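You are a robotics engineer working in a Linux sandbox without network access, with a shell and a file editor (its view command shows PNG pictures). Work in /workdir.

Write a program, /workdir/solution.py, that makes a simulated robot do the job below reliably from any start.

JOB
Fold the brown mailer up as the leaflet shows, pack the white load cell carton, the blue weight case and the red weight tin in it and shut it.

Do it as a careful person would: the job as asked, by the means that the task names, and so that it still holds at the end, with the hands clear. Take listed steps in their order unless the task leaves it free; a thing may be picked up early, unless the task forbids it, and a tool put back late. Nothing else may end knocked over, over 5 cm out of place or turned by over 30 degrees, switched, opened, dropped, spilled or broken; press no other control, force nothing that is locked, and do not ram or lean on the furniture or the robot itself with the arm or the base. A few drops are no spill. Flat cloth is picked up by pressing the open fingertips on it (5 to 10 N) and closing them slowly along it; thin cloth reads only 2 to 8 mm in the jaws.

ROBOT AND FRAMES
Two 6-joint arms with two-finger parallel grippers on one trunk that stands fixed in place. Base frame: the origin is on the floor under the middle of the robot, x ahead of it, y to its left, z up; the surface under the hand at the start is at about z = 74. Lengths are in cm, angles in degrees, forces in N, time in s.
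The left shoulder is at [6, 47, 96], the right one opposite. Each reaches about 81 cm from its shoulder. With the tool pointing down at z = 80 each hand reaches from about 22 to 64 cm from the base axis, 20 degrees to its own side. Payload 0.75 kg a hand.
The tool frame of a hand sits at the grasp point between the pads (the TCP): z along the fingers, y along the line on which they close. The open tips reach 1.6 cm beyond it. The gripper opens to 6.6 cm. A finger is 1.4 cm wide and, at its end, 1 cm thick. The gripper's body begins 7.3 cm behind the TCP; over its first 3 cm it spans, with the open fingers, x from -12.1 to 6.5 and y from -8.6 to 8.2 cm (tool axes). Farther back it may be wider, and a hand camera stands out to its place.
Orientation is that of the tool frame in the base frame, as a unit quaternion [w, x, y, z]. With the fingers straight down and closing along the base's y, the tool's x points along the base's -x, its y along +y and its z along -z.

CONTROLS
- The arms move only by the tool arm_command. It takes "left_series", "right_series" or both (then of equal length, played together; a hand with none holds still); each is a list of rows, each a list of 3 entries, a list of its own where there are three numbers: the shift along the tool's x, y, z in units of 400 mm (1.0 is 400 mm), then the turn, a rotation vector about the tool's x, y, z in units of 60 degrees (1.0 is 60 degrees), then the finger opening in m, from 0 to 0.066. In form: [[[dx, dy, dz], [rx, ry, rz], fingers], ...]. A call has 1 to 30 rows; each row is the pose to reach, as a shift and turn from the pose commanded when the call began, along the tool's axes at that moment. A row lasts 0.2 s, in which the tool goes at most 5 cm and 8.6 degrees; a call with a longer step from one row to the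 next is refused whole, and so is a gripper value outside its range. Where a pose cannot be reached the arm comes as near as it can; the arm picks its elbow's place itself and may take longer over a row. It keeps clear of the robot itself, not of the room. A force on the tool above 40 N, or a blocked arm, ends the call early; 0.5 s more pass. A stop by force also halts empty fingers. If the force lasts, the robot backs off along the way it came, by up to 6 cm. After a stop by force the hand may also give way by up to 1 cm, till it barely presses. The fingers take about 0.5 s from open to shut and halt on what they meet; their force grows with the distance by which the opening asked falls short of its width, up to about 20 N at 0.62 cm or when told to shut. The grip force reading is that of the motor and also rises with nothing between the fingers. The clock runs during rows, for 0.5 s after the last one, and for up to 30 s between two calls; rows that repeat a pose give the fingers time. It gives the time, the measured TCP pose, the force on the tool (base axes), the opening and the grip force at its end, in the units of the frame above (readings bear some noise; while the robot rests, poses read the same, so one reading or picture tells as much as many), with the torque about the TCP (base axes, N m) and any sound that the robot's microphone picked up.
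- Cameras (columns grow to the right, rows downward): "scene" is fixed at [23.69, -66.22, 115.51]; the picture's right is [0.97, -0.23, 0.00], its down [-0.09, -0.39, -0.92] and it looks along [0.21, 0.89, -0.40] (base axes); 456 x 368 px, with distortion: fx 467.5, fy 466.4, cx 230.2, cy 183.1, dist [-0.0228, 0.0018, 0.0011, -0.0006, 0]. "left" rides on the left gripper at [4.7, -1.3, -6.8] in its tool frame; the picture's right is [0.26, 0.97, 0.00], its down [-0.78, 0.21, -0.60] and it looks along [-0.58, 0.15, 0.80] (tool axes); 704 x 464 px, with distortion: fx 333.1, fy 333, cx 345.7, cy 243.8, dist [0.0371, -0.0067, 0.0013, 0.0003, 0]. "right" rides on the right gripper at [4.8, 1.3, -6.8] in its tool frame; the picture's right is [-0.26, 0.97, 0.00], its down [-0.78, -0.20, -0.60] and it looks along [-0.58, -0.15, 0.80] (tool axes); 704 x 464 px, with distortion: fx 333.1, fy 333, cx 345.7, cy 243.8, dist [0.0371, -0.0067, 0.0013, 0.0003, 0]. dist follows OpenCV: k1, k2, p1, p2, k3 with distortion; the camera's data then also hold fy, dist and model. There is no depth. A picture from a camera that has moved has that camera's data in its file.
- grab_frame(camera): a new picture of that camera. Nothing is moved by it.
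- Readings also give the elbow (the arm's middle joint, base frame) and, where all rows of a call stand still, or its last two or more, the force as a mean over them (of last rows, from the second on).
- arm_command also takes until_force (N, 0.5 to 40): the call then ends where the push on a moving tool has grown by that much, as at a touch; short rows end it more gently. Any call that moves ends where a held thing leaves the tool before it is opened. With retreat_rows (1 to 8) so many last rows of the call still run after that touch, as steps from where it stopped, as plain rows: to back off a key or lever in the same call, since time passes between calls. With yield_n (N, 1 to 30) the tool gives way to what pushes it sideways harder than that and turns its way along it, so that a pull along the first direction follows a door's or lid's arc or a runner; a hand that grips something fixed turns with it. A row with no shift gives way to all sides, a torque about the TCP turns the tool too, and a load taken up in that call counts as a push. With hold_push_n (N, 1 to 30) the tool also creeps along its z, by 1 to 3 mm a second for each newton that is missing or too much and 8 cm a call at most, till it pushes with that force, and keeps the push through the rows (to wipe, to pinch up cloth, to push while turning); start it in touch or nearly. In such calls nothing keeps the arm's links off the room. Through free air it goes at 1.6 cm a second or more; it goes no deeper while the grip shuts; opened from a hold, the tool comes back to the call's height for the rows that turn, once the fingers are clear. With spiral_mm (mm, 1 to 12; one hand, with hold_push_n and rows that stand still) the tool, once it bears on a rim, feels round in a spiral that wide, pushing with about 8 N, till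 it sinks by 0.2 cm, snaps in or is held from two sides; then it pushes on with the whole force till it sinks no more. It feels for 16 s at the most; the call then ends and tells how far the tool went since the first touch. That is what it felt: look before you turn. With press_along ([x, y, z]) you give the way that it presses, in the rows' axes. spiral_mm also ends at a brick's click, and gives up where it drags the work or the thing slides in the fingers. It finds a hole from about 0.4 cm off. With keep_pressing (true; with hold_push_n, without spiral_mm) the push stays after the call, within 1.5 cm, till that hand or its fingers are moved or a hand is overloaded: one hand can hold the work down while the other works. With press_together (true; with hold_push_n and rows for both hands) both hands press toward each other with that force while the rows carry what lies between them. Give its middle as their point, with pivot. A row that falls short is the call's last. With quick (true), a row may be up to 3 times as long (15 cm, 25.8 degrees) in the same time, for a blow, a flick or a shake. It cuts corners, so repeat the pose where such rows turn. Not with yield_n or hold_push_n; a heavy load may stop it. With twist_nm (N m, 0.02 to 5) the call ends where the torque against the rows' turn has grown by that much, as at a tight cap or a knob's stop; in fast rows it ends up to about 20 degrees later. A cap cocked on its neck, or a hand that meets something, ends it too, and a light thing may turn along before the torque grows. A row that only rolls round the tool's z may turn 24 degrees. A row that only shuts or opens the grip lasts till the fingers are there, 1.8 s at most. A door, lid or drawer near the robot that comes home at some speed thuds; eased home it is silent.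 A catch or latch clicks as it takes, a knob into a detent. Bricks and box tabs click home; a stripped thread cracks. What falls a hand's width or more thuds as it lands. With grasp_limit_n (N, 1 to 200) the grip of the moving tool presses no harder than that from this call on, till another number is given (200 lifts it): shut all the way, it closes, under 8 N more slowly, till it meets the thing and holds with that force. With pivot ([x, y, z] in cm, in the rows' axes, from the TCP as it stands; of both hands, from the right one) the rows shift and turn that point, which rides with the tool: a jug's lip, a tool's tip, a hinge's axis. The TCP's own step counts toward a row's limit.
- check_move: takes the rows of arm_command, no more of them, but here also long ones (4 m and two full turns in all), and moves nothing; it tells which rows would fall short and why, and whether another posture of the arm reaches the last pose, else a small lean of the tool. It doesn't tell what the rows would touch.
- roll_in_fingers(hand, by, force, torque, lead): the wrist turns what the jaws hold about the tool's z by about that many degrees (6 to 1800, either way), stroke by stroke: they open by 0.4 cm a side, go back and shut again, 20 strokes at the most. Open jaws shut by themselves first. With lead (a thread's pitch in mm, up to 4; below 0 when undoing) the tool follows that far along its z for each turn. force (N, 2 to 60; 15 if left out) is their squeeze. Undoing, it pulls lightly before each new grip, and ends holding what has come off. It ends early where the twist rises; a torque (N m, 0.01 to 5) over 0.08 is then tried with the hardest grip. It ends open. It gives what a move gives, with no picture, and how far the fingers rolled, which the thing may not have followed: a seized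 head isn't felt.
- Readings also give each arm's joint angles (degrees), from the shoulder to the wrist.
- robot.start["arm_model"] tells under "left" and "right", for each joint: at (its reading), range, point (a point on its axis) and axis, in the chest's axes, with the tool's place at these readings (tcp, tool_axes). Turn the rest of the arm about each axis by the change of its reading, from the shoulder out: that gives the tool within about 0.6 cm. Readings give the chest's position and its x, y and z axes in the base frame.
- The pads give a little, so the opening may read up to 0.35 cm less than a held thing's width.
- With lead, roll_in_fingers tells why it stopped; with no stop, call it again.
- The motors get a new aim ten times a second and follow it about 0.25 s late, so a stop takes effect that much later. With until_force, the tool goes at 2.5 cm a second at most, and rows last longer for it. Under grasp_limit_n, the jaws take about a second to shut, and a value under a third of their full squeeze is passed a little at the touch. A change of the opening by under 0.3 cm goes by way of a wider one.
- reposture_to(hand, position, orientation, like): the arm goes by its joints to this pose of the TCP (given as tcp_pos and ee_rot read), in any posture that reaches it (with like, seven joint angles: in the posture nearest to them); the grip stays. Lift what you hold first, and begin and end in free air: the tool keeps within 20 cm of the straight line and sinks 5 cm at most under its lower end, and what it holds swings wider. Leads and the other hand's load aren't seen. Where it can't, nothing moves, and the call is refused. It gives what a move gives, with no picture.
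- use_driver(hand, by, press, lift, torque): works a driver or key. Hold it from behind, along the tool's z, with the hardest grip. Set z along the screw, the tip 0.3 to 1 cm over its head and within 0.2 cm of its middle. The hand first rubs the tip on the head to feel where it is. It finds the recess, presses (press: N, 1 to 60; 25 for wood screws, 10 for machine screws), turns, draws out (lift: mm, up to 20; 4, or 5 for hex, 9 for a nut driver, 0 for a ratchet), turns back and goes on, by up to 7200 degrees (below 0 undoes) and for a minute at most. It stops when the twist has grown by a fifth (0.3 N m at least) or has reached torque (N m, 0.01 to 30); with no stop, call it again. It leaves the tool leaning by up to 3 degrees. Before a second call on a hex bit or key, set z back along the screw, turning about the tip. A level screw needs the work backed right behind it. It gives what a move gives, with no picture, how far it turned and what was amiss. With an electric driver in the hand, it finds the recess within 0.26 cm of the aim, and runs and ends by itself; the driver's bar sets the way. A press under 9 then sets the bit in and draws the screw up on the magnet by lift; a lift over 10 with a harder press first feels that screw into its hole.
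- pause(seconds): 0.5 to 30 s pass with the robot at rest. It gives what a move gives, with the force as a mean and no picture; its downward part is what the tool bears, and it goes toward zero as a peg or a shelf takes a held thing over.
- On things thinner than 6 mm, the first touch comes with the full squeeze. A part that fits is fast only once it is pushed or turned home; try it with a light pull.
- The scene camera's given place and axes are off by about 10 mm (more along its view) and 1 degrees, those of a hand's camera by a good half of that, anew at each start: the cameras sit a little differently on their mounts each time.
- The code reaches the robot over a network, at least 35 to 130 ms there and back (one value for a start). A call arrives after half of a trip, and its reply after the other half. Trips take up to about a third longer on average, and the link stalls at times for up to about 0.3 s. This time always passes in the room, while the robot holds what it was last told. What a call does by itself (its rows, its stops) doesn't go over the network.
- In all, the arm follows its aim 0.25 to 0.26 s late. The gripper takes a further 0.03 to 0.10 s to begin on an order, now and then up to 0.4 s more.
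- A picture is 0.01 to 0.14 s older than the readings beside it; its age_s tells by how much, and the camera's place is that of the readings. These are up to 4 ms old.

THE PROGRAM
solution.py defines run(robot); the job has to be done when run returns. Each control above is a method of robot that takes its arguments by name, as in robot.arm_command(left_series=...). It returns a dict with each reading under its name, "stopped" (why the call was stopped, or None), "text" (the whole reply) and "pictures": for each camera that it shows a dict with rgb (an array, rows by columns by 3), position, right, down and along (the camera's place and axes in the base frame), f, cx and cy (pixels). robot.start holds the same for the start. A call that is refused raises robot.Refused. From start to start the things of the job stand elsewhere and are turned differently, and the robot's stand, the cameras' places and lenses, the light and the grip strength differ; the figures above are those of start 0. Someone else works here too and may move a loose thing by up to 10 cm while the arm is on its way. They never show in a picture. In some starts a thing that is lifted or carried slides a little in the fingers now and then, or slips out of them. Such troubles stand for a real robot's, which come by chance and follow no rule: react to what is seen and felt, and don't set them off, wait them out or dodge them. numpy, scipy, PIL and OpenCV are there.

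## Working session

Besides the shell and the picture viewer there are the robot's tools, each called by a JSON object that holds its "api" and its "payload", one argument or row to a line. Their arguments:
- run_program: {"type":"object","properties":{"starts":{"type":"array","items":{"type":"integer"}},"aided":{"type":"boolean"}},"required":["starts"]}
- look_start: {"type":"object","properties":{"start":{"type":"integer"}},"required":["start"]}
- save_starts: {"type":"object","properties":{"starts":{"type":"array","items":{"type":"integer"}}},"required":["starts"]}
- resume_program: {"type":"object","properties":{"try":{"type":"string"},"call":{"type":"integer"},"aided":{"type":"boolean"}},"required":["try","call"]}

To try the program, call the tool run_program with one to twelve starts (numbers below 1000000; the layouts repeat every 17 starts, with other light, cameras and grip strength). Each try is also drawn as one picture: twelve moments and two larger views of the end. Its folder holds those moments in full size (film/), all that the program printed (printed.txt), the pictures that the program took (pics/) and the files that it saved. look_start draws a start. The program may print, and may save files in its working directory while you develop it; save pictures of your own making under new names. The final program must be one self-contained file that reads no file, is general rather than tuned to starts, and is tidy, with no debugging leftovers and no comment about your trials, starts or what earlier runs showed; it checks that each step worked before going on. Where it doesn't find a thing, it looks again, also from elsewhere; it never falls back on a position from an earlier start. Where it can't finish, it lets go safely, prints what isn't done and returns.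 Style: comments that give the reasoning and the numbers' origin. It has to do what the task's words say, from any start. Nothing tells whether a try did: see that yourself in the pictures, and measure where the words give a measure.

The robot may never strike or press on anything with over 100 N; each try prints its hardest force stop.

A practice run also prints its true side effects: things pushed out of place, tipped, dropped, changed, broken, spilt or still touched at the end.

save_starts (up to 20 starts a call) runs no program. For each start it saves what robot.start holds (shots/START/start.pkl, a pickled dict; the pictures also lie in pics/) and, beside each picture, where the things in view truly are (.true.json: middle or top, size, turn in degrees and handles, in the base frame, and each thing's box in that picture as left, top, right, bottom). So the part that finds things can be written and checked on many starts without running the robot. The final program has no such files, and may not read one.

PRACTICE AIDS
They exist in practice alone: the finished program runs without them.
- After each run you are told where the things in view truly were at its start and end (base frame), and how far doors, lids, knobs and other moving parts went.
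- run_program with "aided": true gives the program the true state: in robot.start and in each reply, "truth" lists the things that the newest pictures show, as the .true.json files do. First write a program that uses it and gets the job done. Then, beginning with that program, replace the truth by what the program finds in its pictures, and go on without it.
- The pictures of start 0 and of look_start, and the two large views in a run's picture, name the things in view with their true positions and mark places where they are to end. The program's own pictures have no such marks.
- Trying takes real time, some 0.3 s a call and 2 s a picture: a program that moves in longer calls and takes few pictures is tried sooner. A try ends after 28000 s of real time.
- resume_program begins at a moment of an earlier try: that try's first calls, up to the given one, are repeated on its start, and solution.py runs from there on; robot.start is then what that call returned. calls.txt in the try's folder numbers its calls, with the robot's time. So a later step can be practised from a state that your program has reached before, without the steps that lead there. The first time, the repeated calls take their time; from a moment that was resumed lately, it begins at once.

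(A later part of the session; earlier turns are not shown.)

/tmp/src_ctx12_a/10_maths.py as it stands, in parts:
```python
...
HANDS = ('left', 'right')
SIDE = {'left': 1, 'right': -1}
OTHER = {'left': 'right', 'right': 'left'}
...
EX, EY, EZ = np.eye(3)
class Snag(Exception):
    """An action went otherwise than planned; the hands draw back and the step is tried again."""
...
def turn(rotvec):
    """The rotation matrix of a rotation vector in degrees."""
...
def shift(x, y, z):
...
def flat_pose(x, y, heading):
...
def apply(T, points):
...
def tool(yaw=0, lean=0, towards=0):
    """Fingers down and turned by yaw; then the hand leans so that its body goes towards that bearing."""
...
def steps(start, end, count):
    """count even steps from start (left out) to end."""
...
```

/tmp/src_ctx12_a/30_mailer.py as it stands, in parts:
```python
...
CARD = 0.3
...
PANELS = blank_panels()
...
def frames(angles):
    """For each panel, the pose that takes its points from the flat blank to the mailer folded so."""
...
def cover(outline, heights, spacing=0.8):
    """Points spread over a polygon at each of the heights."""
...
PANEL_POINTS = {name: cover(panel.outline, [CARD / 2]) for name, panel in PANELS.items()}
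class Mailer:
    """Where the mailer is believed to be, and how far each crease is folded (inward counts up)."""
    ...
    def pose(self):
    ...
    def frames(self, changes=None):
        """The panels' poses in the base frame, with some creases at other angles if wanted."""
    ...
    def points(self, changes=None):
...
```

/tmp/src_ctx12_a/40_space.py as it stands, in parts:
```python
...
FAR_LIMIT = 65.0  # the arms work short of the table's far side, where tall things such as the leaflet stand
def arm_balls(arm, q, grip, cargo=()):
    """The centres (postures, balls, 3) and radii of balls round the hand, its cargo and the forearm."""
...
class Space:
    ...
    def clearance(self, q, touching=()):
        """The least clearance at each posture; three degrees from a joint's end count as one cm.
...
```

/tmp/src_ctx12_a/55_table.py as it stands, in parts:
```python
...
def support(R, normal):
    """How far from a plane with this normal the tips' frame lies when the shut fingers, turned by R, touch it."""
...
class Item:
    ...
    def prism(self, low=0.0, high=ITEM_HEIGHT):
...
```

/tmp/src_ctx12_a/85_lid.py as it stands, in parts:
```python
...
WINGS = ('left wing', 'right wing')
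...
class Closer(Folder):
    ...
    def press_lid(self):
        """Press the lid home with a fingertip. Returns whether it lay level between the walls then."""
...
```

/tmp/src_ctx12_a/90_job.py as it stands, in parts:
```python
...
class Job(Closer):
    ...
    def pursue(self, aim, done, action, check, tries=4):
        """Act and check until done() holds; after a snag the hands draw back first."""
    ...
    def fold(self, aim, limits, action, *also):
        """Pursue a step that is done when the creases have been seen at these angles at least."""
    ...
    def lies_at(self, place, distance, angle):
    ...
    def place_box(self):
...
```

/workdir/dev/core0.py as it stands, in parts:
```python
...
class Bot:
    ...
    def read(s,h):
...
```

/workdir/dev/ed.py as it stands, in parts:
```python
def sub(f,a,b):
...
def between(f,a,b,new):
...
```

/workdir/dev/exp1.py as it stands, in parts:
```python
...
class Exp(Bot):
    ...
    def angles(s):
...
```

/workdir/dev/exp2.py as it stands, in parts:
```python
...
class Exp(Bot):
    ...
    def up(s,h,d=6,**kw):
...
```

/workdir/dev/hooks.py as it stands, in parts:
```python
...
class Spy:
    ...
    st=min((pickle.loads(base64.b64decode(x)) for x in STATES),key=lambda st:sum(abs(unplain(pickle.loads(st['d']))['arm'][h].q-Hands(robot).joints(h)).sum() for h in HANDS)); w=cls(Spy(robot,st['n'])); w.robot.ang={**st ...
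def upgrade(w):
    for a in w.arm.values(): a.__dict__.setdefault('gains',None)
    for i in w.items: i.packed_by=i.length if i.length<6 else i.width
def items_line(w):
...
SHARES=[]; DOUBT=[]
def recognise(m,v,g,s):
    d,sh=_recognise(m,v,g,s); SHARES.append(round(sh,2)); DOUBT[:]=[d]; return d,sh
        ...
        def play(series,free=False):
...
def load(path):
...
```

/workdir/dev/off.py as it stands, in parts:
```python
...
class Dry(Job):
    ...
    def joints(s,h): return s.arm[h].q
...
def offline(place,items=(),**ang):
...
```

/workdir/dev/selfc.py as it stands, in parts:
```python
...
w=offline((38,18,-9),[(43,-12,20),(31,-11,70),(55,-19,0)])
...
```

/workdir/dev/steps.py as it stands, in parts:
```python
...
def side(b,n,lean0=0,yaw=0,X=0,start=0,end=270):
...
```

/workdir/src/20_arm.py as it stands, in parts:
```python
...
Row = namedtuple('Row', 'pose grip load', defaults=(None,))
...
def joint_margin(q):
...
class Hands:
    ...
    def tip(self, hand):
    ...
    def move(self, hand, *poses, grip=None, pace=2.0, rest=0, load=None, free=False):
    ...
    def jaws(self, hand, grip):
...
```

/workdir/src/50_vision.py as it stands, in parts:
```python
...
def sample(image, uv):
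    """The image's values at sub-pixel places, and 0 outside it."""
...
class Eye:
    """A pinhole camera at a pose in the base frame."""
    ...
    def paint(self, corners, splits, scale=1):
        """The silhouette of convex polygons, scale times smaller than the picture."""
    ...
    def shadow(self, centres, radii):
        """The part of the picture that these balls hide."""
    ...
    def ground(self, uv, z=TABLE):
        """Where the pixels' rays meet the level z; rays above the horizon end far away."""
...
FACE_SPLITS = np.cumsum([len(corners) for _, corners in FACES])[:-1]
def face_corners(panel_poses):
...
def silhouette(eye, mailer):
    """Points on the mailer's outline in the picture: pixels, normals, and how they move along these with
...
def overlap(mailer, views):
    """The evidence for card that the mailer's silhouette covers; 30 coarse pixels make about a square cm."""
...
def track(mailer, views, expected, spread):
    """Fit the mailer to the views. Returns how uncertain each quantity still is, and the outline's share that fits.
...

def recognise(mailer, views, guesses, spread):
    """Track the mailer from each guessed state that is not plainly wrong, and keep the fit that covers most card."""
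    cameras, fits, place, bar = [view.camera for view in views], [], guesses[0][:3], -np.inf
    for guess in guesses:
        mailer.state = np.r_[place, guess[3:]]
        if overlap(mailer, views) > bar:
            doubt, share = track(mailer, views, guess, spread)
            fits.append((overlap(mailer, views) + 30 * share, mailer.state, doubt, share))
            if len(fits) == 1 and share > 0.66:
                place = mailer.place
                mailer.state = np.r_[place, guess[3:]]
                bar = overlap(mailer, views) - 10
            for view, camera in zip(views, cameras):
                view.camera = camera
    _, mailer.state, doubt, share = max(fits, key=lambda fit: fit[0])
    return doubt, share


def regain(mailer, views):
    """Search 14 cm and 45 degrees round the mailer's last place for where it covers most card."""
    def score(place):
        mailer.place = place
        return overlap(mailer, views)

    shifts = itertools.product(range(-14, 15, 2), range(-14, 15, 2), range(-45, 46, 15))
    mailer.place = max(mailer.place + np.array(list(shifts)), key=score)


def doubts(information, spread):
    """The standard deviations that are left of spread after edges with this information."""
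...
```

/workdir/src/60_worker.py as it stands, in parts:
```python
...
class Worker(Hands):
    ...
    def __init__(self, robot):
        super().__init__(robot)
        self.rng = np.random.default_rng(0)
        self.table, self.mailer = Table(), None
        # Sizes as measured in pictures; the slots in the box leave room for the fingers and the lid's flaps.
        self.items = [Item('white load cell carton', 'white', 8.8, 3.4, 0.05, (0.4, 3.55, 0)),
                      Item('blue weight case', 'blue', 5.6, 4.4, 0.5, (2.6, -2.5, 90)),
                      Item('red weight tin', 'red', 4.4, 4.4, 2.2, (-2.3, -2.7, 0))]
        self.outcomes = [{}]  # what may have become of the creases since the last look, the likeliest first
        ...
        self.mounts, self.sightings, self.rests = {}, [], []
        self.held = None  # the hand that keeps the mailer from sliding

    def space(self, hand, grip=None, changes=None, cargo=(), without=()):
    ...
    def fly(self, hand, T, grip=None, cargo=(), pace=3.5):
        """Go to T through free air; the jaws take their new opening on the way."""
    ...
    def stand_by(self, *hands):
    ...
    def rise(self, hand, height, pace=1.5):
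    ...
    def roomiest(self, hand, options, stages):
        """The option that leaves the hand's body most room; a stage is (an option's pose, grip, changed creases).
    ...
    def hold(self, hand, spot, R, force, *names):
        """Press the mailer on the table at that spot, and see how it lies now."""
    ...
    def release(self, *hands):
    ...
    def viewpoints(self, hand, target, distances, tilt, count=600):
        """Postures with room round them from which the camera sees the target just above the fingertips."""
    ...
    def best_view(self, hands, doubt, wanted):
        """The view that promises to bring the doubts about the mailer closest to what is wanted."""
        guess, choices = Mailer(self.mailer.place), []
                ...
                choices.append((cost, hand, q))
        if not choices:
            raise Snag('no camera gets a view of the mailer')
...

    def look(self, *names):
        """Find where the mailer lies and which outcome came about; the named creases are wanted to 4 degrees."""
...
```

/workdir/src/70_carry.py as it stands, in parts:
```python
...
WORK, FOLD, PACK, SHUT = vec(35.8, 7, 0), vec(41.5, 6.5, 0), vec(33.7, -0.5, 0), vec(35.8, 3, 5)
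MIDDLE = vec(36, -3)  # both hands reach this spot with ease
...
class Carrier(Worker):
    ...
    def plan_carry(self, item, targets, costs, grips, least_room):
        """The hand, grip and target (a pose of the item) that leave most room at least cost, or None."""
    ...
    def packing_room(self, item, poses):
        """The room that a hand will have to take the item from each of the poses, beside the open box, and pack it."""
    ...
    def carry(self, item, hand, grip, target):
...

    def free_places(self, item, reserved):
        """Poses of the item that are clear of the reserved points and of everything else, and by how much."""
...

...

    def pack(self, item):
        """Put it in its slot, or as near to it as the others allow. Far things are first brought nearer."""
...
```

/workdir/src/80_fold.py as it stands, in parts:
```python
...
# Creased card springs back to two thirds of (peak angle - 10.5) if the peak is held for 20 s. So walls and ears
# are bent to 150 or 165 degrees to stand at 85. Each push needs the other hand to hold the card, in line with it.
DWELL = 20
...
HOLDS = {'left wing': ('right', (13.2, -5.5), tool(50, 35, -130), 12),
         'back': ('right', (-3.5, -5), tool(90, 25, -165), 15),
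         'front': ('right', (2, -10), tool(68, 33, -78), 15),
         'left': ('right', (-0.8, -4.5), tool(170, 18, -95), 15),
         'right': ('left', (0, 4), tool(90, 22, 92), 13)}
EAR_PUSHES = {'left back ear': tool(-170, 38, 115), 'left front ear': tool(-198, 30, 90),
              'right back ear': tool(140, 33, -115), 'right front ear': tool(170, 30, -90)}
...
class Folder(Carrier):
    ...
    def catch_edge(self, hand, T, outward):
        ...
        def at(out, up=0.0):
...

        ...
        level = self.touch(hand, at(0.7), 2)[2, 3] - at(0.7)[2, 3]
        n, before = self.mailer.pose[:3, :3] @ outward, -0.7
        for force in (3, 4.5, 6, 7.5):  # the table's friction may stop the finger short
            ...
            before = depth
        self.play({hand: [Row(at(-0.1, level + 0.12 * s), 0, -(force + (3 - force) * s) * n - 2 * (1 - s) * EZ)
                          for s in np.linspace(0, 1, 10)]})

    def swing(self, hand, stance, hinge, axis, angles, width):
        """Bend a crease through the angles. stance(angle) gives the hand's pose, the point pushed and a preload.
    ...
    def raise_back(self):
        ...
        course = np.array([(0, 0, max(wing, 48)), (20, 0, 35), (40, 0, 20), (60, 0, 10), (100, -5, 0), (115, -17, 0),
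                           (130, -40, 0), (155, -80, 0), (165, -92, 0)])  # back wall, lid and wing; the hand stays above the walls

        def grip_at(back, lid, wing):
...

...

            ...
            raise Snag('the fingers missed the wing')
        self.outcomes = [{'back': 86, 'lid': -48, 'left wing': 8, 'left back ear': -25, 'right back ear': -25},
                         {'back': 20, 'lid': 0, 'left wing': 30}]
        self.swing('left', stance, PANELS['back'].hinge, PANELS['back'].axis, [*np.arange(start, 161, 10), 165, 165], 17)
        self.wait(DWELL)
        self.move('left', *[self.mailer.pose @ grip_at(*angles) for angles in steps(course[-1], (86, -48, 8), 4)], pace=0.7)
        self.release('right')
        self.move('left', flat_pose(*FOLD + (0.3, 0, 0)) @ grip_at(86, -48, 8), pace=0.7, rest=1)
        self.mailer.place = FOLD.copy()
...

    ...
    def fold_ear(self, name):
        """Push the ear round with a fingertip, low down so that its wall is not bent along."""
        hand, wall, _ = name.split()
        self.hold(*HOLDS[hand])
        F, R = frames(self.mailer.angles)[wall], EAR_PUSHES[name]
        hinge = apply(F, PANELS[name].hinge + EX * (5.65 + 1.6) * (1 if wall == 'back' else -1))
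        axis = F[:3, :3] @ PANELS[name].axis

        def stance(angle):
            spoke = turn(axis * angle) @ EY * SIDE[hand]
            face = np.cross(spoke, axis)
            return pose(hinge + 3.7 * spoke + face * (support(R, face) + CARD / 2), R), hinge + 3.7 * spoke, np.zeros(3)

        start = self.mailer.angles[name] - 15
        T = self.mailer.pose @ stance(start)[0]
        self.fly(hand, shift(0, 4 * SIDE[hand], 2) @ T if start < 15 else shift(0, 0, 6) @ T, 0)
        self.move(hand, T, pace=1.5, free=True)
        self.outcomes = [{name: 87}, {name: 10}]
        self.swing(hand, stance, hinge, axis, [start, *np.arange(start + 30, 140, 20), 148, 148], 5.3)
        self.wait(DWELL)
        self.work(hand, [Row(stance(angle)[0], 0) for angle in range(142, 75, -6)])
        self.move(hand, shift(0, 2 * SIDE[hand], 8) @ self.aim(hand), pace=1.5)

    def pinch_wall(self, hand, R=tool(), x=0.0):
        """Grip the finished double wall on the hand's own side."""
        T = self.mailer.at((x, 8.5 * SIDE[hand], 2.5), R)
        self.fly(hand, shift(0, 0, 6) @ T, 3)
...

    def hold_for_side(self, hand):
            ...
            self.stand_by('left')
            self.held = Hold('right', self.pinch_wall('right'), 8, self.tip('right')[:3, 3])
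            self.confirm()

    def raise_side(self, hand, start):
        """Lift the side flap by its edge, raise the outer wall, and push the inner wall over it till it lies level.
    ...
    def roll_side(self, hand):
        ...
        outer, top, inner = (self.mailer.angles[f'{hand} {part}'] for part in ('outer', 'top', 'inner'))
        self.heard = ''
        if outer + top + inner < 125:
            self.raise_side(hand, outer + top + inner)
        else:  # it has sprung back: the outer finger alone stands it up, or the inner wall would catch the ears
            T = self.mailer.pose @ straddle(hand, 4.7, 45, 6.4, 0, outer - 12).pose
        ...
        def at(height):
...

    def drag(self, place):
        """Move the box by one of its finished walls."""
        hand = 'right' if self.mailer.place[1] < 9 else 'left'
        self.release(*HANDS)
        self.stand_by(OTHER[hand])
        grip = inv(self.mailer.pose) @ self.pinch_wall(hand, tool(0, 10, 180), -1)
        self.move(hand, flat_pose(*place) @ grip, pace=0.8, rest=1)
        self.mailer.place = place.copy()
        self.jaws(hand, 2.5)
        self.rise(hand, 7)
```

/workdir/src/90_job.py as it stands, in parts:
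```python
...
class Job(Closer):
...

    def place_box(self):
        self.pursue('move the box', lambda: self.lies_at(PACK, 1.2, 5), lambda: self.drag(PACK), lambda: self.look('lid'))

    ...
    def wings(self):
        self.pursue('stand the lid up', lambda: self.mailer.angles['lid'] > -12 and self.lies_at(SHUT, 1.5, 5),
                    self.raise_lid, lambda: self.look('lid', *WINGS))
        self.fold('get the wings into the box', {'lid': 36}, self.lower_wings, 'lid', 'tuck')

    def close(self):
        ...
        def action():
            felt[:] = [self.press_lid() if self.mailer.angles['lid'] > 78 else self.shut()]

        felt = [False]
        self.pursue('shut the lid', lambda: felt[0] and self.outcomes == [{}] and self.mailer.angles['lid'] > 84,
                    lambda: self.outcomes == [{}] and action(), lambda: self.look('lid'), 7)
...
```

```bash
cd /workdir; cp -r src /tmp/src_ctx13_a; cat > /tmp/e1.py <<'EOF'
exec(open('/workdir/dev/ed.py').read())
F='src/80_fold.py'
sub(F,"are bent to 150 or 165 degrees","are bent to about 150 degrees")
sub(F,"""(130, -40, 0), (155, -80, 0), (165, -92, 0)])  # back wall, lid and wing; the hand stays above the walls""",
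"""(130, -40, 0), (155, -88, 0)])  # back wall, lid and wing; the hand stays above the walls""")
sub(F,"""{'back': 86, 'lid': -48, 'left wing': 8, 'left back ear': -25, 'right back ear': -25}""","""{'back': 84, 'lid': -48, 'left wing': 8, 'left back ear': -30, 'right back ear': -30}""")
sub(F,"[*np.arange(start, 161, 10), 165, 165]","[*np.arange(start, 151, 10), 155, 155]")
sub(F,"steps(course[-1], (86, -48, 8), 4)","steps(course[-1], (92, -48, 8), 4)")
sub(F,"@ grip_at(86, -48, 8), pace","@ grip_at(92, -48, 8), pace")
between(F,"""        hand, wall, _ = name.split()""","""        self.swing(hand, stance, hinge, axis, [start, *np""",'''        hand, wall, _ = name.split()
        self.hold(*HOLDS[hand], name)
        F, R = frames(self.mailer.angles)[wall], EAR_PUSHES[name]
        hinge = apply(F, PANELS[name].hinge + EX * (5.65 + 1.6) * (1 if wall == 'back' else -1))
        axis = F[:3, :3] @ PANELS[name].axis

        def stance(angle, out=0):
            spoke = turn(axis * angle) @ EY * SIDE[hand]
            face = np.cross(spoke, axis)
            # An ear that points backward is taken by its tip, as the lid's wing is close behind it.
            point = hinge + (np.interp(angle, (-30, 10), (4.5, 3.7)) + out) * spoke
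            return pose(point + face * (support(R, face) + CARD / 2), R), point, np.zeros(3)

        angle = self.mailer.angles[name]
        start = angle - np.interp(angle, (-35, 0), (10, 15))
        T = self.mailer.pose @ stance(start)[0]
        self.fly(hand, shift(0, 0, 1.5) @ self.mailer.pose @ stance(start, 4)[0] if start < 15 else shift(0, 0, 6) @ T, 0)
        self.move(hand, T, pace=1.5, free=True)
        self.outcomes = [{name: 87}, {name: angle}, {name: 35}]
''')
between(F,"""        n, before = self.mailer.pose[:3, :3] @ outward, -0.7""","""        self.play({hand: [Row(at(-0.1, level + 0.12""",'''        n, depth = self.mailer.pose[:3, :3] @ outward, -0.7
        for force in (3, 3, 4.5, 6, 7.5):  # the table's friction may stop the finger short; long steps would wedge it
            self.move(hand, at(max(-0.1, -depth - 0.45), level), pace=0.4, rest=2, load=-force * n - 2 * EZ)
            before, depth = depth, (at(0)[:3, 3] - self.tip(hand)[:3, 3]) @ n
            if depth > 0.1 or (depth > -0.3 and depth - before < 0.08):
                break
            level += 0.06 * (depth - before < 0.15 and depth < -0.3)
''')
sub(F,'''    def raise_side(self, hand, start):''','''    def square_walls(self):
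        """End walls that lean outward hold their ears too high for the side wall to roll over them. Pressing on
        an ear stands its wall up, and the crease's friction keeps it some degrees steeper than it was."""
        R = tool(170, 12, -95)
        for wall, x in (('back', 3.4), ('front', -3.4)):
            top = apply(self.mailer.frames({wall: 90})[f'right {wall} ear'], (math.copysign(EAR_TOP, x), -10.6, CARD / 2))
            T = pose(top + EZ * support(R, EZ), self.mailer.pose[:3, :3] @ R)
            self.fly('right', shift(0, 0, 4) @ T, 0)
            self.move('right', shift(0, 0, 1.3) @ T, rest=1, free=True)
            self.move('right', T, pace=0.4, rest=3, load=-5 * EZ)
            self.rise('right', 3, 0.5)

    def raise_side(self, hand, start):''')
sub(F,'''        self.heard = ''
        if outer + top + inner < 125:''','''        self.heard = ''
        if hand == 'right' and outer < 30:  # the first side wall, once locked, keeps the end walls upright
            self.square_walls()
        if outer + top + inner < 125:''')
between(F,'''    def drag(self, place):''',None,'''    def drag(self, place):
        """Move the box by one of its finished walls, with a pinch that keeps the hand clear of the lid."""
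        hand = 'right' if self.mailer.place[1] < 9 else 'left'
        self.release(*HANDS)
        self.stand_by(OTHER[hand])
        grips = [pose((x, 8.5 * SIDE[hand], 2.5), tool(yaw, lean, 180))
                 for x, lean in ((-1, 10), (-1.5, 18), (-2, 26)) for yaw in (0, 180)]
        grip = self.roomiest(hand, grips, [(lambda grip: self.mailer.pose @ shift(0, 0, 6) @ grip, 3, None),
                                           (lambda grip: self.mailer.pose @ shift(0, 0, 3) @ grip, 3, None)])
        self.pinch_wall(hand, grip)
        self.move(hand, flat_pose(*place) @ grip, pace=0.8, rest=1)
        self.mailer.place = place.copy()
        self.jaws(hand, 2.5)
        self.rise(hand, 7)
''')
sub(F,'''    def pinch_wall(self, hand, R=tool(), x=0.0):
        """Grip the finished double wall on the hand's own side."""
        T = self.mailer.at((x, 8.5 * SIDE[hand], 2.5), R)''','''    def pinch_wall(self, hand, grip):
        """Grip a finished double wall."""
        T = self.mailer.pose @ grip''')
sub(F,"self.pinch_wall('right'), 8,","self.pinch_wall('right', pose((0, -8.5, 2.5), tool())), 8,")

F='src/50_vision.py'
between(F,'''def recognise(''','''def regain(''','''def recognise(mailer, views, guesses, spread):
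    """Track the mailer from each guessed state that is not plainly wrong, and keep the fit that covers most card.

    What another fit, nearly as good, sees differently remains in doubt.
    """
    cameras, fits, place, bar = [view.camera for view in views], [], guesses[0][:3], -np.inf
    for guess in guesses:
        mailer.state = np.r_[place, guess[3:]]
        if overlap(mailer, views) > bar:
            doubt, share = track(mailer, views, guess, spread)
            fits.append((overlap(mailer, views) + 30 * share + 1.5 * (not fits), mailer.state, doubt, share))
            if len(fits) == 1 and share > 0.66:
                place = mailer.place
                mailer.state = np.r_[place, guess[3:]]
                bar = overlap(mailer, views) - 10
            for view, camera in zip(views, cameras):
                view.camera = camera
    best, mailer.state, doubt, share = max(fits, key=lambda fit: fit[0])
    return np.max([doubt, *(abs(state - mailer.state) / 2 for score, state, *_ in fits if score > best - 4)], 0), share


''')
F='src/60_worker.py'
between(F,'''        """The view that promises''','''        if not choices:''','''        """The view that promises to tell the outcomes apart and to bring the doubts closest to what is wanted."""
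        guess, choices = Mailer(self.mailer.place), []
        states = [self.mailer.guess(self.outcomes[0]) - doubt * k * (np.arange(len(doubt)) > 2) for k in (0, 1)]
        shapes = [face_corners(self.mailer.frames(outcome)) for outcome in self.outcomes]
        guess.state = states[0]
        centre = (guess.points().min(0) + guess.points().max(0)) / 2
        for hand in hands:
            arm, other = self.arm[hand], self.arm[OTHER[hand]]
            # A lid that is nearly shut sticks out of the box's outline only when seen from low down.
            postures = self.viewpoints(hand, centre, (26, 38), 75 if guess.angles['lid'] > 80 else 50)
            for q in postures[:90:3]:
                def showing(uv):
                    behind = eye.ground(uv)[:, 0]  # the card shows against the mat only
                    return (sample(hidden, uv) == 0) & (behind > self.table.edge) & (behind < FAR_LIMIT)

                eye = Eye(self.lens, self.size, arm.place(q) @ arm.mount)
                hidden = sum(eye.shadow(centres[0], radii) for centres, radii in
                             (arm_balls(arm, q, 6.6), arm_balls(other, other.q, other.grip)))
                cost = abs(q - arm.q).max() / 150
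                for guess.state in states:
                    uv, _, by_state, by_camera = silhouette(eye, guess)
                    rows = np.c_[by_state, by_camera][showing(uv)]
                    cost += np.log1p((doubts(rows.T @ rows / 3 ** 2, doubt) / wanted) ** 2).sum() / 2
                likeliest, *others = (eye.paint(shape, FACE_SPLITS, 4) for shape in shapes)
                for mask in others:  # 40 of these pixels make some 5 square cm, which is enough to tell
                    cost += 2.5 * math.exp(-showing(np.argwhere(mask != likeliest)[:, ::-1] * 4.0).sum() / 40)
                choices.append((cost, hand, q))
''')
F='src/90_job.py'
sub(F,'''    def place_box(self):
        self.pursue('move the box', lambda: self.lies_at(PACK, 1.2, 5), lambda: self.drag(PACK), lambda: self.look('lid'))''',
'''    def place_box(self, place=PACK):
        self.pursue('move the box', lambda: self.lies_at(place, 1.4, 5), lambda: self.drag(place), lambda: self.look('lid'))''')
sub(F,'''        self.pursue('stand the lid up', lambda: self.mailer.angles['lid'] > -12 and self.lies_at(SHUT, 1.5, 5),
                    self.raise_lid, lambda: self.look('lid', *WINGS))
''','''        self.fold('stand the lid up', {'lid': -12}, self.raise_lid, 'lid', *WINGS)
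        self.place_box(SHUT)
''')
sub(F,"self.press_lid() if self.mailer.angles['lid'] > 78","self.press_lid() if self.mailer.angles['lid'] > 74")
sub(F,"self.mailer.angles['lid'] > 84,","self.mailer.angles['lid'] > 79,")
EOF
python /tmp/e1.py; sed -n 1,50p src/30_mailer.py; cat dev/selfc.py; sed -n 120,140p dev/hooks.py
```

```text
# ---------------------------------------------------------------------------------------------- the mailer

# The mailer's frame lies on the table under the middle of its floor, with X towards the lid and Y to the
# left. Panels are given as they lie in the flat blank; the sizes are the blank's own, measured in pictures.
CARD = 0.3
Panel = namedtuple('Panel', 'parent hinge axis outline')


def blank_panels():
    def mirrored(half):
        return half + [(x, -y) for x, y in half[::-1]]

    ear = [(5.9, 8.5), (5.9, 13.2), (6.3, 13.65), (9.6, 13.65), (11.0, 11.05), (11.15, 8.5)]
    table = {  # name: parent, a point on the crease, the way outward from it, outline
        'base': (None, (0, 0), (1, 0), mirrored([(-5.65, 8.82), (5.65, 8.82)])),
        'front': ('base', (-5.65, 0), (-1, 0), mirrored([(-5.65, 8.5), (-11.35, 8.5)])),
        'back': ('base', (5.65, 0), (1, 0), mirrored([(5.65, 8.5), (11.42, 8.5)])),
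        'lid': ('back', (11.42, 0), (1, 0), mirrored([(11.42, 7.7), (22.35, 7.7)])),
        'tuck': ('lid', (22.35, 0), (1, 0),
                 mirrored([(22.35, 7.25), (25.3, 7.25), (26.2, 7.07), (26.93, 6.58), (27.42, 5.85), (27.6, 4.95)]))}
    for hand in HANDS:
        for name, (parent, y, outline) in {
                'front ear': ('front', 8.5, [(-x, y) for x, y in ear]),
                'back ear': ('back', 8.5, ear),
                'outer': ('base', 8.82, [(-5.78, 8.82), (-5.78, 14.65), (5.78, 14.65), (5.78, 8.82)]),
                'top': (hand + ' outer', 14.65, [(-5.35, 14.65), (-5.35, 15.3), (5.35, 15.3), (5.35, 14.65)]),
                'inner': (hand + ' top', 15.3, [(-5.35, 15.3), (-5.05, 20.78), (5.05, 20.78), (5.35, 15.3)]),
                'wing': ('lid', 7.7, [(11.7, 7.7), (11.75, 8.35), (12.1, 9.1), (12.7, 10.05), (14.2, 11.3),
                                      (16.25, 12.55), (20.0, 12.55), (21.75, 7.7)])}.items():
            s = SIDE[hand]
            table[f'{hand} {name}'] = (parent, (0, s * y), (0, s), [(a, s * b) for a, b in outline])
    return {name: Panel(parent, vec(*hinge, CARD / 2), np.cross(vec(*outward, 0), EZ), np.array(outline, float))
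            for name, (parent, hinge, outward, outline) in table.items()}


PANELS = blank_panels()
CREASES = list(PANELS)[1:]
BLANK_CENTRE = vec(5.3, 0, 0)  # of its area; no corner lies more than 23.2 from it


def frames(angles):
    """For each panel, the pose that takes its points from the flat blank to the mailer folded so."""
    result = {'base': np.eye(4)}
    for name in CREASES:
        parent, hinge, axis, _ = PANELS[name]
        R = turn(axis * angles.get(name, 0))
        result[name] = result[parent] @ pose(hinge - R @ hinge, R)
    return result
exec(open('/workdir/dev/off.py').read())
WORST={}
_play=Dry.play
def play(s,series,free=False):
    n=max(len(r) for r in series.values()); B={}
    for h in HANDS:
        if h in series:
            rows=[series[h][min(k,len(series[h])-1)] for k in range(n)]
            B[h]=[arm_balls(s.arm[h],s.arm[h].joints(r.pose),max(r.grip,0)) for r in rows]
        else: B[h]=[arm_balls(s.arm[h],s.arm[h].q,s.width(h))]*n
    names=[f.name for f in traceback.extract_stack() if f.name not in('<module>','play','work','move','<lambda>','pursue','fold','action','jaws','rise')]
    for k in range(n):
        (a,ra),(b,rb)=B['left'][k],B['right'][k]; D=cdist(a[0],b[0])-ra[:,None]-rb; i,j=np.unravel_index(D.argmin(),D.shape)
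        key=(*names[:3],list(series)[0])
        if D.min()<WORST.get(key,(2.0,))[0]: WORST[key]=(round(D.min(),1),i,j)
    return _play(s,series,free)
Dry.play=play
w=offline((38,18,-9),[(43,-12,20),(31,-11,70),(55,-19,0)])
for name in STAGES[1:]:
    if name=='regauge': continue
    getattr(w,name)()
for k,v in WORST.items(): print(k,*v)
def whole(robot):
    "the real run() with checkpoints after each stage"
    w=Job(Spy(robot)); t=time.time()
    try:
        for name in STAGES:
            getattr(w,'begin' if name=='survey' else name)()
            if name=='survey': print('mailer',w.mailer.place.round(2),len(w.sightings),len(w.rests),'edge',w.table.edge,items_line(w)); draw_table(w)
            ckpt(w,name)
        print('ALL DONE')
    except GiveUp as e: print('GIVEUP',e); w.give_up()
    except Exception: print(traceback.format_exc()[-700:])
    print('real',round(time.time()-t))
```

```bash
cd /workdir; cat > /tmp/e2.py <<'EOF'
exec(open('/workdir/dev/ed.py').read())
F='src/80_fold.py'
sub(F,"""        for wall, x in (('back', 3.4), ('front', -3.4)):
            top = apply(self.mailer.frames({wall: 90})[f'right {wall} ear'], (math.copysign(EAR_TOP, x), -10.6, CARD / 2))
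""","""        for wall, x in (('back', 11.03), ('front', -11.03)):
            top = apply(self.mailer.frames({wall: 90})[f'right {wall} ear'], (x, -10.6, CARD / 2))
""")
F='src/70_carry.py'
between(F,'''    def free_places(''','''    def pack(self, item):''','''    def free_places(self, item, reserved, apart):
        """Poses of the item clear of the reserved points and that far from all else, and the room they have to spare."""
        others = [other.points() for other in self.items if other is not item and other.place is not None]
        taken = cKDTree(np.vstack([self.table.points(), *others])[:, :2])
        barred = cKDTree(reserved[:, :2])
        spots = np.array(list(itertools.product(np.arange(self.table.edge + 4, 60, 1.5), np.arange(-44, 57, 1.5))))
        spots = spots[(np.hypot(spots[:, 0] - 6, abs(spots[:, 1]) - 47) < 57) & (taken.query(spots)[0] > item.width / 2)
                      & (barred.query(spots)[0] > item.width / 2)]
        poses = np.array([flat_pose(*spot, heading) for spot in spots for heading in range(0, 360, 30)]).reshape(-1, 4, 4)
        rims = (item.prism()[:36] @ poses[:, :3, :3].transpose(0, 2, 1) + poses[:, None, :3, 3])[..., :2]
        room = np.minimum.reduce([taken.query(rims)[0] - apart, barred.query(rims)[0] - 1.5,
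                                  rims[..., 0] - self.table.edge - 1]).min(1)
        return poses[room > 0], np.minimum(room[room > 0], 2)

    def plan_parking(self, item, reserved, near, weight, apart, least_ease):
        """A carry to a free place, at a cost of weight for each cm from near. Ease is the room for packing it from there."""
        targets, room = self.free_places(item, reserved, apart)
        costs = np.linalg.norm(targets[:, :2, 3] - near, axis=1) * weight - room
        order = np.argsort(costs)
        order = np.r_[order[:100], order[100::max(1, len(order) // 200)]]
        if len(order) and least_ease is not None:
            ease = self.packing_room(item, targets[order])
            costs[order] -= 2 * np.clip(ease, -1, 1.2)
            order = order[ease > least_ease]
        return len(order) and self.plan_carry(item, targets[order], costs[order], item.grips(48, (0, 14, -14, 28, -28)),
                                              0.4 * (apart - 0.7))

    def park(self, item, reserved):
        """Put the item down clear of the reserved points, where it will be easy to pick up.

        Where the hand that reaches it reaches no roomy place, it hands the item on by way of the middle, once.
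        A tight place, at which a finger might brush a neighbour, is the last resort.
        """
        self.stand_by(*HANDS)
        plan = self.plan_parking(item, reserved, item.place[:2], 0.04, 2.0, 0.6)
        if not plan and item not in self.relayed and np.linalg.norm(item.place[:2] - MIDDLE) > 8:
            plan = self.plan_parking(item, self.mailer.points(), MIDDLE, 0.25, 1.5, None)
            self.relayed.append(item)
        plan = plan or self.plan_parking(item, reserved, item.place[:2], 0.04, 0.7, -np.inf)
        if not plan:
            raise Snag(f'there is no way to move the {item.name} aside')
        self.carry(item, *plan)

''')
sub('src/60_worker.py',"""        self.held = None  # the hand""","""        self.relayed = []  # items that have been handed from one side of the table to the other
        self.held = None  # the hand""")
sub('dev/hooks.py',"def upgrade(w):\n","def upgrade(w):\n    w.__dict__.setdefault('relayed',[])\n")
EOF
python /tmp/e2.py; cat dev/lay17.py; time python dev/selfc.py 2>&1 | tail -60
```

```text
# dry run of make_room + pack_all on all layouts with the start-4 map shifted
exec(open('/workdir/dev/off.py').read())
import json,sys,io,contextlib
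def truth(k):
    T={}
    for f in glob.glob(f'/workdir/shots/{k}/pics/*.true.json')+glob.glob(f'/workdir/shots/{k+17}/pics/*.true.json'):
        d=json.load(open(f))
        for t in (d if isinstance(d,list) else d.get('things',d.get('truth'))): T[t['name']]=t
    return T
def world(k):
    T=truth(k); w=load('/workdir/runs/058_start4/ck_survey.pkl'); dx,dy=np.round(np.array(T['thumb nut']['centre'][:2])-(44,-29)).astype(int) if 'thumb nut' in T else (0,0)
    w.table.solid[:,:,56:]=False; w.table.solid[:,:,40:]=False; w.table.mat[2:]=True
    w.table.solid=np.roll(w.table.solid,(dx,dy),(1,2)); w.table.solid[:,:dx]=False; w.table.mat[:2+dx]=False
    m=T['brown mailer']; w.mailer=Mailer((*m['centre'][:2],wrap(m['yaw']+90)))
    for it in w.items: it.place=vec(*T[it.name]['centre'][:2],T[it.name]['yaw'])
    for h in HANDS: w.arm[h].q=w.arm[h].joints(STAND_BY[h])
    return w,(dx,dy)
if __name__=='__main__':
  for k in map(int,sys.argv[1:]):
    w,d=world(k); t=time.time(); out=io.StringIO()
    try:
      with contextlib.redirect_stdout(out):
        w.make_room(); w.place_blank(); w.mailer.place=PACK.copy(); w.mailer.angles.update(OPEN_BOX); print('|'); w.pack_all()
    except GiveUp as e: out.write('GIVEUP '+str(e))
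    L=[l.strip() for l in out.getvalue().split('\n')]; L=[l for i,l in enumerate(L) if l not in L[:i]]
    import re
    print(k,d[0],d[1],round(time.time()-t),re.sub(r' +',' ',' '.join(L).replace('carry ','; ').replace(' skew 0','').replace('lean ','L').replace('right','r').replace('left','l'))[:520],flush=True)
   carry white right lean 0 skew 0 w 3.4 [ 43. -12.  20.] -> [ 33.5 -21.5] 0
   carry blue right lean 0 skew 0 w 4.4 [ 31. -11.  70.] -> [ 45.5 -21.5] 30
     tight fly left -0.7 raise_back
     tight fly left 0.9 fold_ear
     tight fly right 1.0 fold_ear
     tight fly right 0.3 fold_ear
     margin right 0.8 ['fly', 'fly', 'play']
     room right [5.9 6.4 5.4 5.9 5.2 3.5]
   carry white right lean 0 skew 0 w 3.4 [ 33.5 -21.5   0. ] -> [34.1  3. ] 0
   carry blue right lean 0 skew 0 w 5.6 [ 45.5 -21.5  30. ] -> [36.3 -3. ] 90
   carry red right lean 0 skew 0 w 4.4 [ 55. -19.   0.] -> [31.4 -3.2] 30
     room right [1.  1.3 1.7 1.2]
     room right [-1.6  0.3  1.9  1.7  1.1  0.5]
     room left [-1.8 -0.3  1.2  1.7  1.1  0.5]
     room left [1.2 2.3 2.7 2.7]
     room left [ 4.3 -0.8  4.2 -0.8  4.2 -0.8]
     room right [-1.5  4.3 -1.5  4.2 -1.5  4.2]
     room right [ 0.9  0.5  1.4  0.3 -0.9  1.4]
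('front_wall', 'raise_front', 'lift_flap', 'left') 2.0 7 7
real	0m43.225s
user	0m42.683s
sys	0m0.638s
```

```bash
cd /workdir; cat src/40_space.py | sed -n 1,75p; cat > /tmp/t1.py <<'EOF'
exec(open('/workdir/dev/off.py').read())
for hand in HANDS:
  for ear in (-20,-30,-41):
    for wing in (0,10):
      w=offline(FOLD,front=85,back=82,lid=-46,**{hand[0].upper()+'bear':ear,hand[0].upper()+'wing':wing})
      name=hand+' back ear'; F,R=frames(w.mailer.angles)['back'],EAR_PUSHES[name]
      hinge=apply(F,PANELS[name].hinge+EX*7.25); axis=F[:3,:3]@PANELS[name].axis
      def stance(angle,out=0):
            spoke = turn(axis * angle) @ EY * SIDE[hand]
            face = np.cross(spoke, axis)
            point = hinge + (np.interp(angle, (-30, 10), (4.5, 3.7)) + out) * spoke
            return w.mailer.pose@pose(point + face * (support(R, face) + CARD / 2), R)
      start=ear-np.interp(ear,(-35,0),(10,15)); sp=w.space(hand,0); out=[]
      Fs=w.mailer.frames(); wingpts=np.vstack([apply(Fs[k],PANEL_POINTS[k]) for k in ('lid',hand+' wing','tuck')])
      for o,up in ((4,1.5),(4,0.5),(2,0.75),(0,0)):
          T=shift(0,0,up)@stance(start,o); c,r=arm_balls(w.arm[hand],w.arm[hand].joints(T),0)
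          out.append((round(sp.clearance(w.arm[hand].joints(T))[0],1),round((cdist(c[0],wingpts)-r[:,None]).min(),1),round(T[2,3]-74,1)))
      print(hand,ear,wing,[tuple(map(float,o)) for o in out])
EOF
python /tmp/t1.py
```

```text
# ---------------------------------------------------------------------------------------------- free space

# Rows of x, y, z and radius in the tips' frame: balls that cover one finger (y from its pad), and the rest
# of the hand: the jaws' rail, the block that reaches to x = -11.7, the camera and the wrist.
FINGER_BALLS = np.array([(0, 0.45, -0.6, 0.75)] + [(s * x, y, z, r) for s in (1, -1) for x, y, z, r in (
    (0.5, 0.5, -1.8, 0.7), (0.9, 0.75, -3.2, 0.9), (1.2, 1.05, -4.8, 1.15), (1.5, 1.25, -6.8, 1.45))])
BODY_BALLS = np.array([(-9.2, 0, -12.9, 3.1), (-5.5, 0, -13.2, 2.3), (5.0, 0, -9.8, 2.5)]
                      + [(x, y, -10.3, 2.1) for x in (-1.2, 1.2) for y in (-6, -3, 0, 3, 6)]
                      + [(0, 0, z, 3.9) for z in (-14.5, -18, -21.6)])
FOREARM_RADIUS = 3.5
SELF_MARGIN = 2.0  # the robot itself refuses to come closer to its other arm or its stand
STAND_FRONT, STAND_TOP = 18.0, 83.0
FAR_LIMIT = 65.0  # the arms work short of the table's far side, where tall things such as the leaflet stand


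def arm_balls(arm, q, grip, cargo=()):
    """The centres (postures, balls, 3) and radii of balls round the hand, its cargo and the forearm."""
    fingers = FINGER_BALLS + vec(0, grip / 2, 0, 0)
    balls = np.vstack([BODY_BALLS, fingers, fingers * vec(1, -1, 1, 1), *cargo])
    L = links(arm.hand, np.atleast_2d(q) + arm.offset)
    hand = balls[:, :3] @ L.tip[:, :3, :3].transpose(0, 2, 1) + L.tip[:, None, :3, 3]
    wrist, elbow = L.origins[:, 3:4], L.origins[:, 2:3]
    forearm = wrist + (elbow - wrist) * steps(0, 1, 7)[:, None]
    return apply(arm.base, np.concatenate([hand, forearm], 1)), np.r_[balls[:, 3], [FOREARM_RADIUS] * 7]


class Space:
    """The room that one arm has among the obstacles' points and beside the other arm."""

    def __init__(self, arm, other, points, grip, cargo=()):
        self.arm, self.grip, self.cargo = arm, grip, cargo
        self.tree = cKDTree(np.vstack([points[points[:, 2] > TABLE + 0.45], (0, 0, 0)]))  # flat card counts as table
        centres, self.other_radii = arm_balls(other, other.q, other.grip)
        self.other_centres = centres[0]

    def clearance(self, q, touching=()):
        """The least clearance at each posture; three degrees from a joint's end count as one cm.

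        touching names what the fingers are meant to meet: the 'table', 'things' or both.
        """
        centres, radii = arm_balls(self.arm, q, self.grip, self.cargo)
        x, z = centres[..., 0], centres[..., 2]
        rooms = {'things': self.tree.query(centres, distance_upper_bound=9)[0] - CARD / 2, 'table': z - TABLE - CARD}
        for kind in touching:
            rooms[kind][:, len(BODY_BALLS):-7] = 9
        room = np.minimum(*rooms.values())
        other = cdist(centres.reshape(-1, 3), self.other_centres) - self.other_radii
        stand = np.hypot(np.maximum(x - STAND_FRONT, 0), np.maximum(z - STAND_TOP, 0))
        robot = np.minimum(other.min(1).reshape(x.shape), stand) - SELF_MARGIN
        far = FAR_LIMIT + (z - TABLE) / 4 - x
        far[:, len(BODY_BALLS):-7] += 8  # the fingers may follow an item that has been put there
        room = np.minimum.reduce([room, robot, far]) - radii
        # With the wrist sharply bent, the hand's block can meet its own forearm.
        own = np.linalg.norm(centres[:, :1] - centres[:, -7:], axis=-1).min(1) - radii[0] - FOREARM_RADIUS
        # Its base and upper arm are taken as an upright post of 9 cm radius at the shoulder.
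        post = np.hypot(x - 6, centres[..., 1] - 47 * SIDE[self.arm.hand]) - 9 - SELF_MARGIN - radii
        return np.minimum.reduce([room.min(1), own, post[:, :-7].min(1), joint_margin(np.atleast_2d(q)) / 3])

    def stride(self, qa, qb, pace=3.5):
        """Postures from qa to qb by the joints, close enough to be rows."""
        tips = self.arm.place(np.vstack([qa, steps(qa, qb, 6)]))
        distance, angle = np.max([gap(A, B) for A, B in zip(tips, tips[1:])], 0) * 6
        return steps(qa, qb, math.ceil(max(distance / pace, angle / 7.2, 0.1)))

    def route(self, goal, rng, margin):
        """Corners of a clear way to the goal: the shortest through raised and random postures, or None."""
        ends = [self.arm.q, goal]
        nodes = list(ends)
        for q in ends:
            T = self.arm.place(q)
            nodes += [self.arm.joints(shift(0, 0, up) @ T @ shift(0, 0, -back))
                      for up, back in ((4, 0), (9, 0), (16, 0), (0, 4), (4, 8))]
        for spread in (10, 20, 35):
left -20 0 [(1.4, 2.7, 2.3), (0.4, 2.0, 1.3), (0.8, 1.9, 1.7), (-0.5, 0.5, 1.1)]
left -20 10 [(1.4, 2.1, 2.3), (0.4, 1.6, 1.3), (0.8, 1.2, 1.7), (-0.5, 0.6, 1.1)]
left -30 0 [(1.3, 1.7, 2.2), (0.3, 0.9, 1.2), (0.7, 0.9, 1.6), (-0.6, 0.1, 1.0)]
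left -30 10 [(0.9, 1.1, 2.2), (0.2, 0.4, 1.2), (0.4, 0.5, 1.6), (-0.6, 0.0, 1.0)]
left -41 0 [(0.4, 0.5, 2.1), (-0.1, 0.0, 1.1), (-0.3, -0.2, 1.6), (-0.8, -0.5, 1.0)]
left -41 10 [(0.2, 0.3, 2.1), (-0.8, -0.6, 1.1), (-0.3, -0.1, 1.6), (-0.8, -0.5, 1.0)]
right -20 0 [(1.5, 2.1, 2.3), (0.5, 1.4, 1.3), (0.5, 0.7, 1.7), (-0.5, -0.1, 1.1)]
right -20 10 [(1.4, 1.6, 2.3), (0.5, 0.9, 1.3), (0.4, 0.5, 1.7), (-0.9, -0.7, 1.1)]
right -30 0 [(1.0, 1.1, 2.2), (0.4, 0.6, 1.2), (-0.4, -0.2, 1.6), (-0.9, -0.8, 1.1)]
right -30 10 [(0.8, 0.9, 2.2), (-0.0, 0.1, 1.2), (-0.0, 0.1, 1.6), (-1.1, -0.9, 1.1)]
right -41 0 [(-0.1, 0.1, 2.1), (-0.0, 0.1, 1.1), (-1.2, -1.0, 1.6), (-1.5, -1.3, 1.1)]
right -41 10 [(0.2, 0.3, 2.1), (-0.4, -0.3, 1.1), (-0.4, -0.3, 1.6), (-1.1, -0.9, 1.1)]
```

```bash
cd /workdir; cat > /tmp/t2.py <<'EOF'
import glob,pickle
for f in sorted(glob.glob('/workdir/runs/06[0-9]_*/ck_front_wall.pkl')):
    a=pickle.load(open(f,'rb'))['ang']; print(f.split('/')[3],{k:round(v) for k,v in a.items() if k in('back','front','lid','left back ear','right back ear','left front ear','right front ear','left wing','right wing')}.values())
print([k for k in a if k in('back','front','lid','left back ear','right back ear','left front ear','right front ear','left wing','right wing')])
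EOF
python /tmp/t2.py
```

```text
063_start1 dict_values([82, -32, -44, 10, 87, 0, -32, -8, 0])
063_start11 dict_values([-1, 85, 81, -19, -19, -43, 9, 0, 0])
063_start3 dict_values([-14, 9, 78, -43, -5, 0, -14, 86, -5])
063_start5 dict_values([86, 83, -1, -35, -35, -1, 9, 0, -47])
063_start7 dict_values([86, 83, -6, -36, -6, -36, 10, -46, 0])
063_start9 dict_values([86, -6, -6, 83, -39, -39, 11, 0, -46])
065_start0 dict_values([87, -10, -10, 84, -40, -40, 11, 0, -47])
065_start10 dict_values([0, -2, 86, -37, -37, 83, -2, -48, 10])
065_start13 dict_values([87, 80, -8, -25, -25, 11, -42, 0, -8])
065_start14 dict_values([84, 85, -1, -38, -38, 11, -46, 0, -1])
065_start15 dict_values([-8, 87, 84, -38, 11, -38, -47, 0, -8])
065_start16 dict_values([80, -20, -44, 9, -20, 0, 85, -1, -1])
065_start2 dict_values([86, 0, -36, -7, 83, -36, 0, -48, 10])
065_start4 dict_values([-38, 85, 11, -9, -45, -9, -37, 87, 0])
065_start6 dict_values([86, -4, 86, -4, -41, -41, 11, 0, -46])
065_start8 dict_values([87, -8, 81, -8, -26, -26, 10, 0, -44])
067_start0 dict_values([88, -13, 0, 84, -45, -45, 11, 0, -46])
067_start12 dict_values([84, 87, -44, -44, -10, -47, 0, 0, 9])
067_start15 dict_values([-13, 88, 84, -44, 9, -44, -46, -13, 0])
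067_start16 dict_values([84, -44, -46, 8, -44, 0, 87, -9, -9])
067_start20 dict_values([-44, 10, 84, -46, -10, 87, -44, 0, -10])
067_start39 dict_values([-8, 87, -45, 84, 0, -8, -45, 10, -47])
067_start4 dict_values([-44, 84, 10, -11, -45, -11, -44, 88, 0])
067_start41 dict_values([84, -45, -45, -45, 88, 10, 0, -12, -12])
067_start43 dict_values([-9, -44, 87, -9, 84, -44, 10, -46, 0])
067_start45 dict_values([-46, 8, 84, -43, 0, -43, -9, 87, 0])
067_start52 dict_values([84, 88, -43, -12, -43, -45, 0, 10, 0])
067_start53 dict_values([-45, -10, 87, 85, 0, -45, 0, -47, 10])
['right back ear', 'right front ear', 'front', 'back', 'left front ear', 'left back ear', 'right wing', 'lid', 'left wing']
```

```bash
cd /workdir; cat > /tmp/t1.py <<'EOF'
exec(open('/workdir/dev/off.py').read())
for hand in HANDS:
      ear=-44; s=SIDE[hand]
      w=offline(FOLD+(1,0,0),front=85,back=84,lid=-47,**{hand[0].upper()+'bear':ear,hand[0].upper()+'wing':10*(s>0)})
      o=OTHER[hand]; sp_,R_=HOLDS[hand][1:3]; w.arm[o].q=w.arm[o].joints(w.mailer.at((*sp_,0.5),R_)); w.arm[o].grip=0
      name=hand+' back ear'; F=frames(w.mailer.angles)['back']
      hinge=apply(F,PANELS[name].hinge+EX*7.25); axis=F[:3,:3]@PANELS[name].axis
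      def stance(R,angle,out=0,r0=4.5):
            spoke = turn(axis * angle) @ EY * SIDE[hand]
            face = np.cross(spoke, axis)
            point = hinge + (np.interp(angle, (-30, 10), (r0, 3.7)) + out) * spoke
            return w.mailer.pose@pose(point + face * (support(R, face) + CARD / 2), R)
      sp=w.space(hand,0); Fs=w.mailer.frames()
      wt=cKDTree(np.vstack([apply(Fs[k],PANEL_POINTS[k]) for k in ('lid',hand+' wing','tuck','back')])); et=cKDTree(apply(Fs[name],cover(PANELS[name].outline,[CARD/2],0.3)))
      opts=[(y,l,t*s) for y in range(-180,180,10) for l in (25,30,35,40,45,50,55) for t in range(50,131,10)]+[((-170,38,115),(140,33,-115))[s<0]]
      res=[]
      for out,up in ((0,0),(2,.7),(4,1.5)):
          Ts=np.array([shift(0,0,up)@stance(tool(*o),ear-10,out) for o in opts]); q=w.arm[hand].joints(Ts); c,r=arm_balls(w.arm[hand],q,0)
          res.append([sp.clearance(q,('table','things')),(wt.query(c)[0]-r).min(1),(et.query(c)[0]-r).min(1),joint_margin(q)])
      res=np.min(res,0); q0=w.arm[hand].joints(stance(EAR_PUSHES[name],0)); dq=abs(q-q0).max(1)
      sc=np.minimum.reduce([res[0]-1,res[1]-.3,res[2]+.3])-dq/150
      for k in [*np.argsort(-sc)[:7],-1]: print(hand,opts[k],res[:,k].round(1),round(dq[k]))
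EOF
python /tmp/t1.py
```

```text
left (-150, 50, 130) [ 0.5  0.3 -0.8 12.4] 40
left (140, 50, 90) [ 0.4  0.5 -0.4 14.7] 33
left (170, 50, 120) [ 0.4  0.5 -0.6 18. ] 41
left (130, 50, 80) [ 0.4  0.6 -0.1  9.2] 44
left (-140, 50, 130) [ 0.4  0.1 -0.9 12.3] 40
left (140, 55, 90) [ 0.3  1.2 -0.4 13.1] 38
left (150, 55, 100) [ 0.3  1.  -0.5 17.6] 41
left (-170, 38, 115) [-0.8 -0.7 -0.6  7.2] 18
right (110, 50, -90) [ 1.1  0.9 -0.1  5.2] 29
right (100, 50, -90) [ 0.9  0.8 -0.   4.9] 29
right (90, 50, -100) [ 0.9  0.5 -0.4 10.3] 30
right (70, 50, -90) [ 1.1  0.4 -0.3  4.7] 55
right (100, 50, -100) [ 1.1  0.6 -0.4 10.5] 30
right (90, 50, -90) [ 0.9  0.6 -0.1  4.8] 35
right (80, 50, -100) [ 0.9  0.3 -0.4 10.3] 34
right (140, 33, -115) [-0.6 -1.1 -0.6 14. ] 19
```

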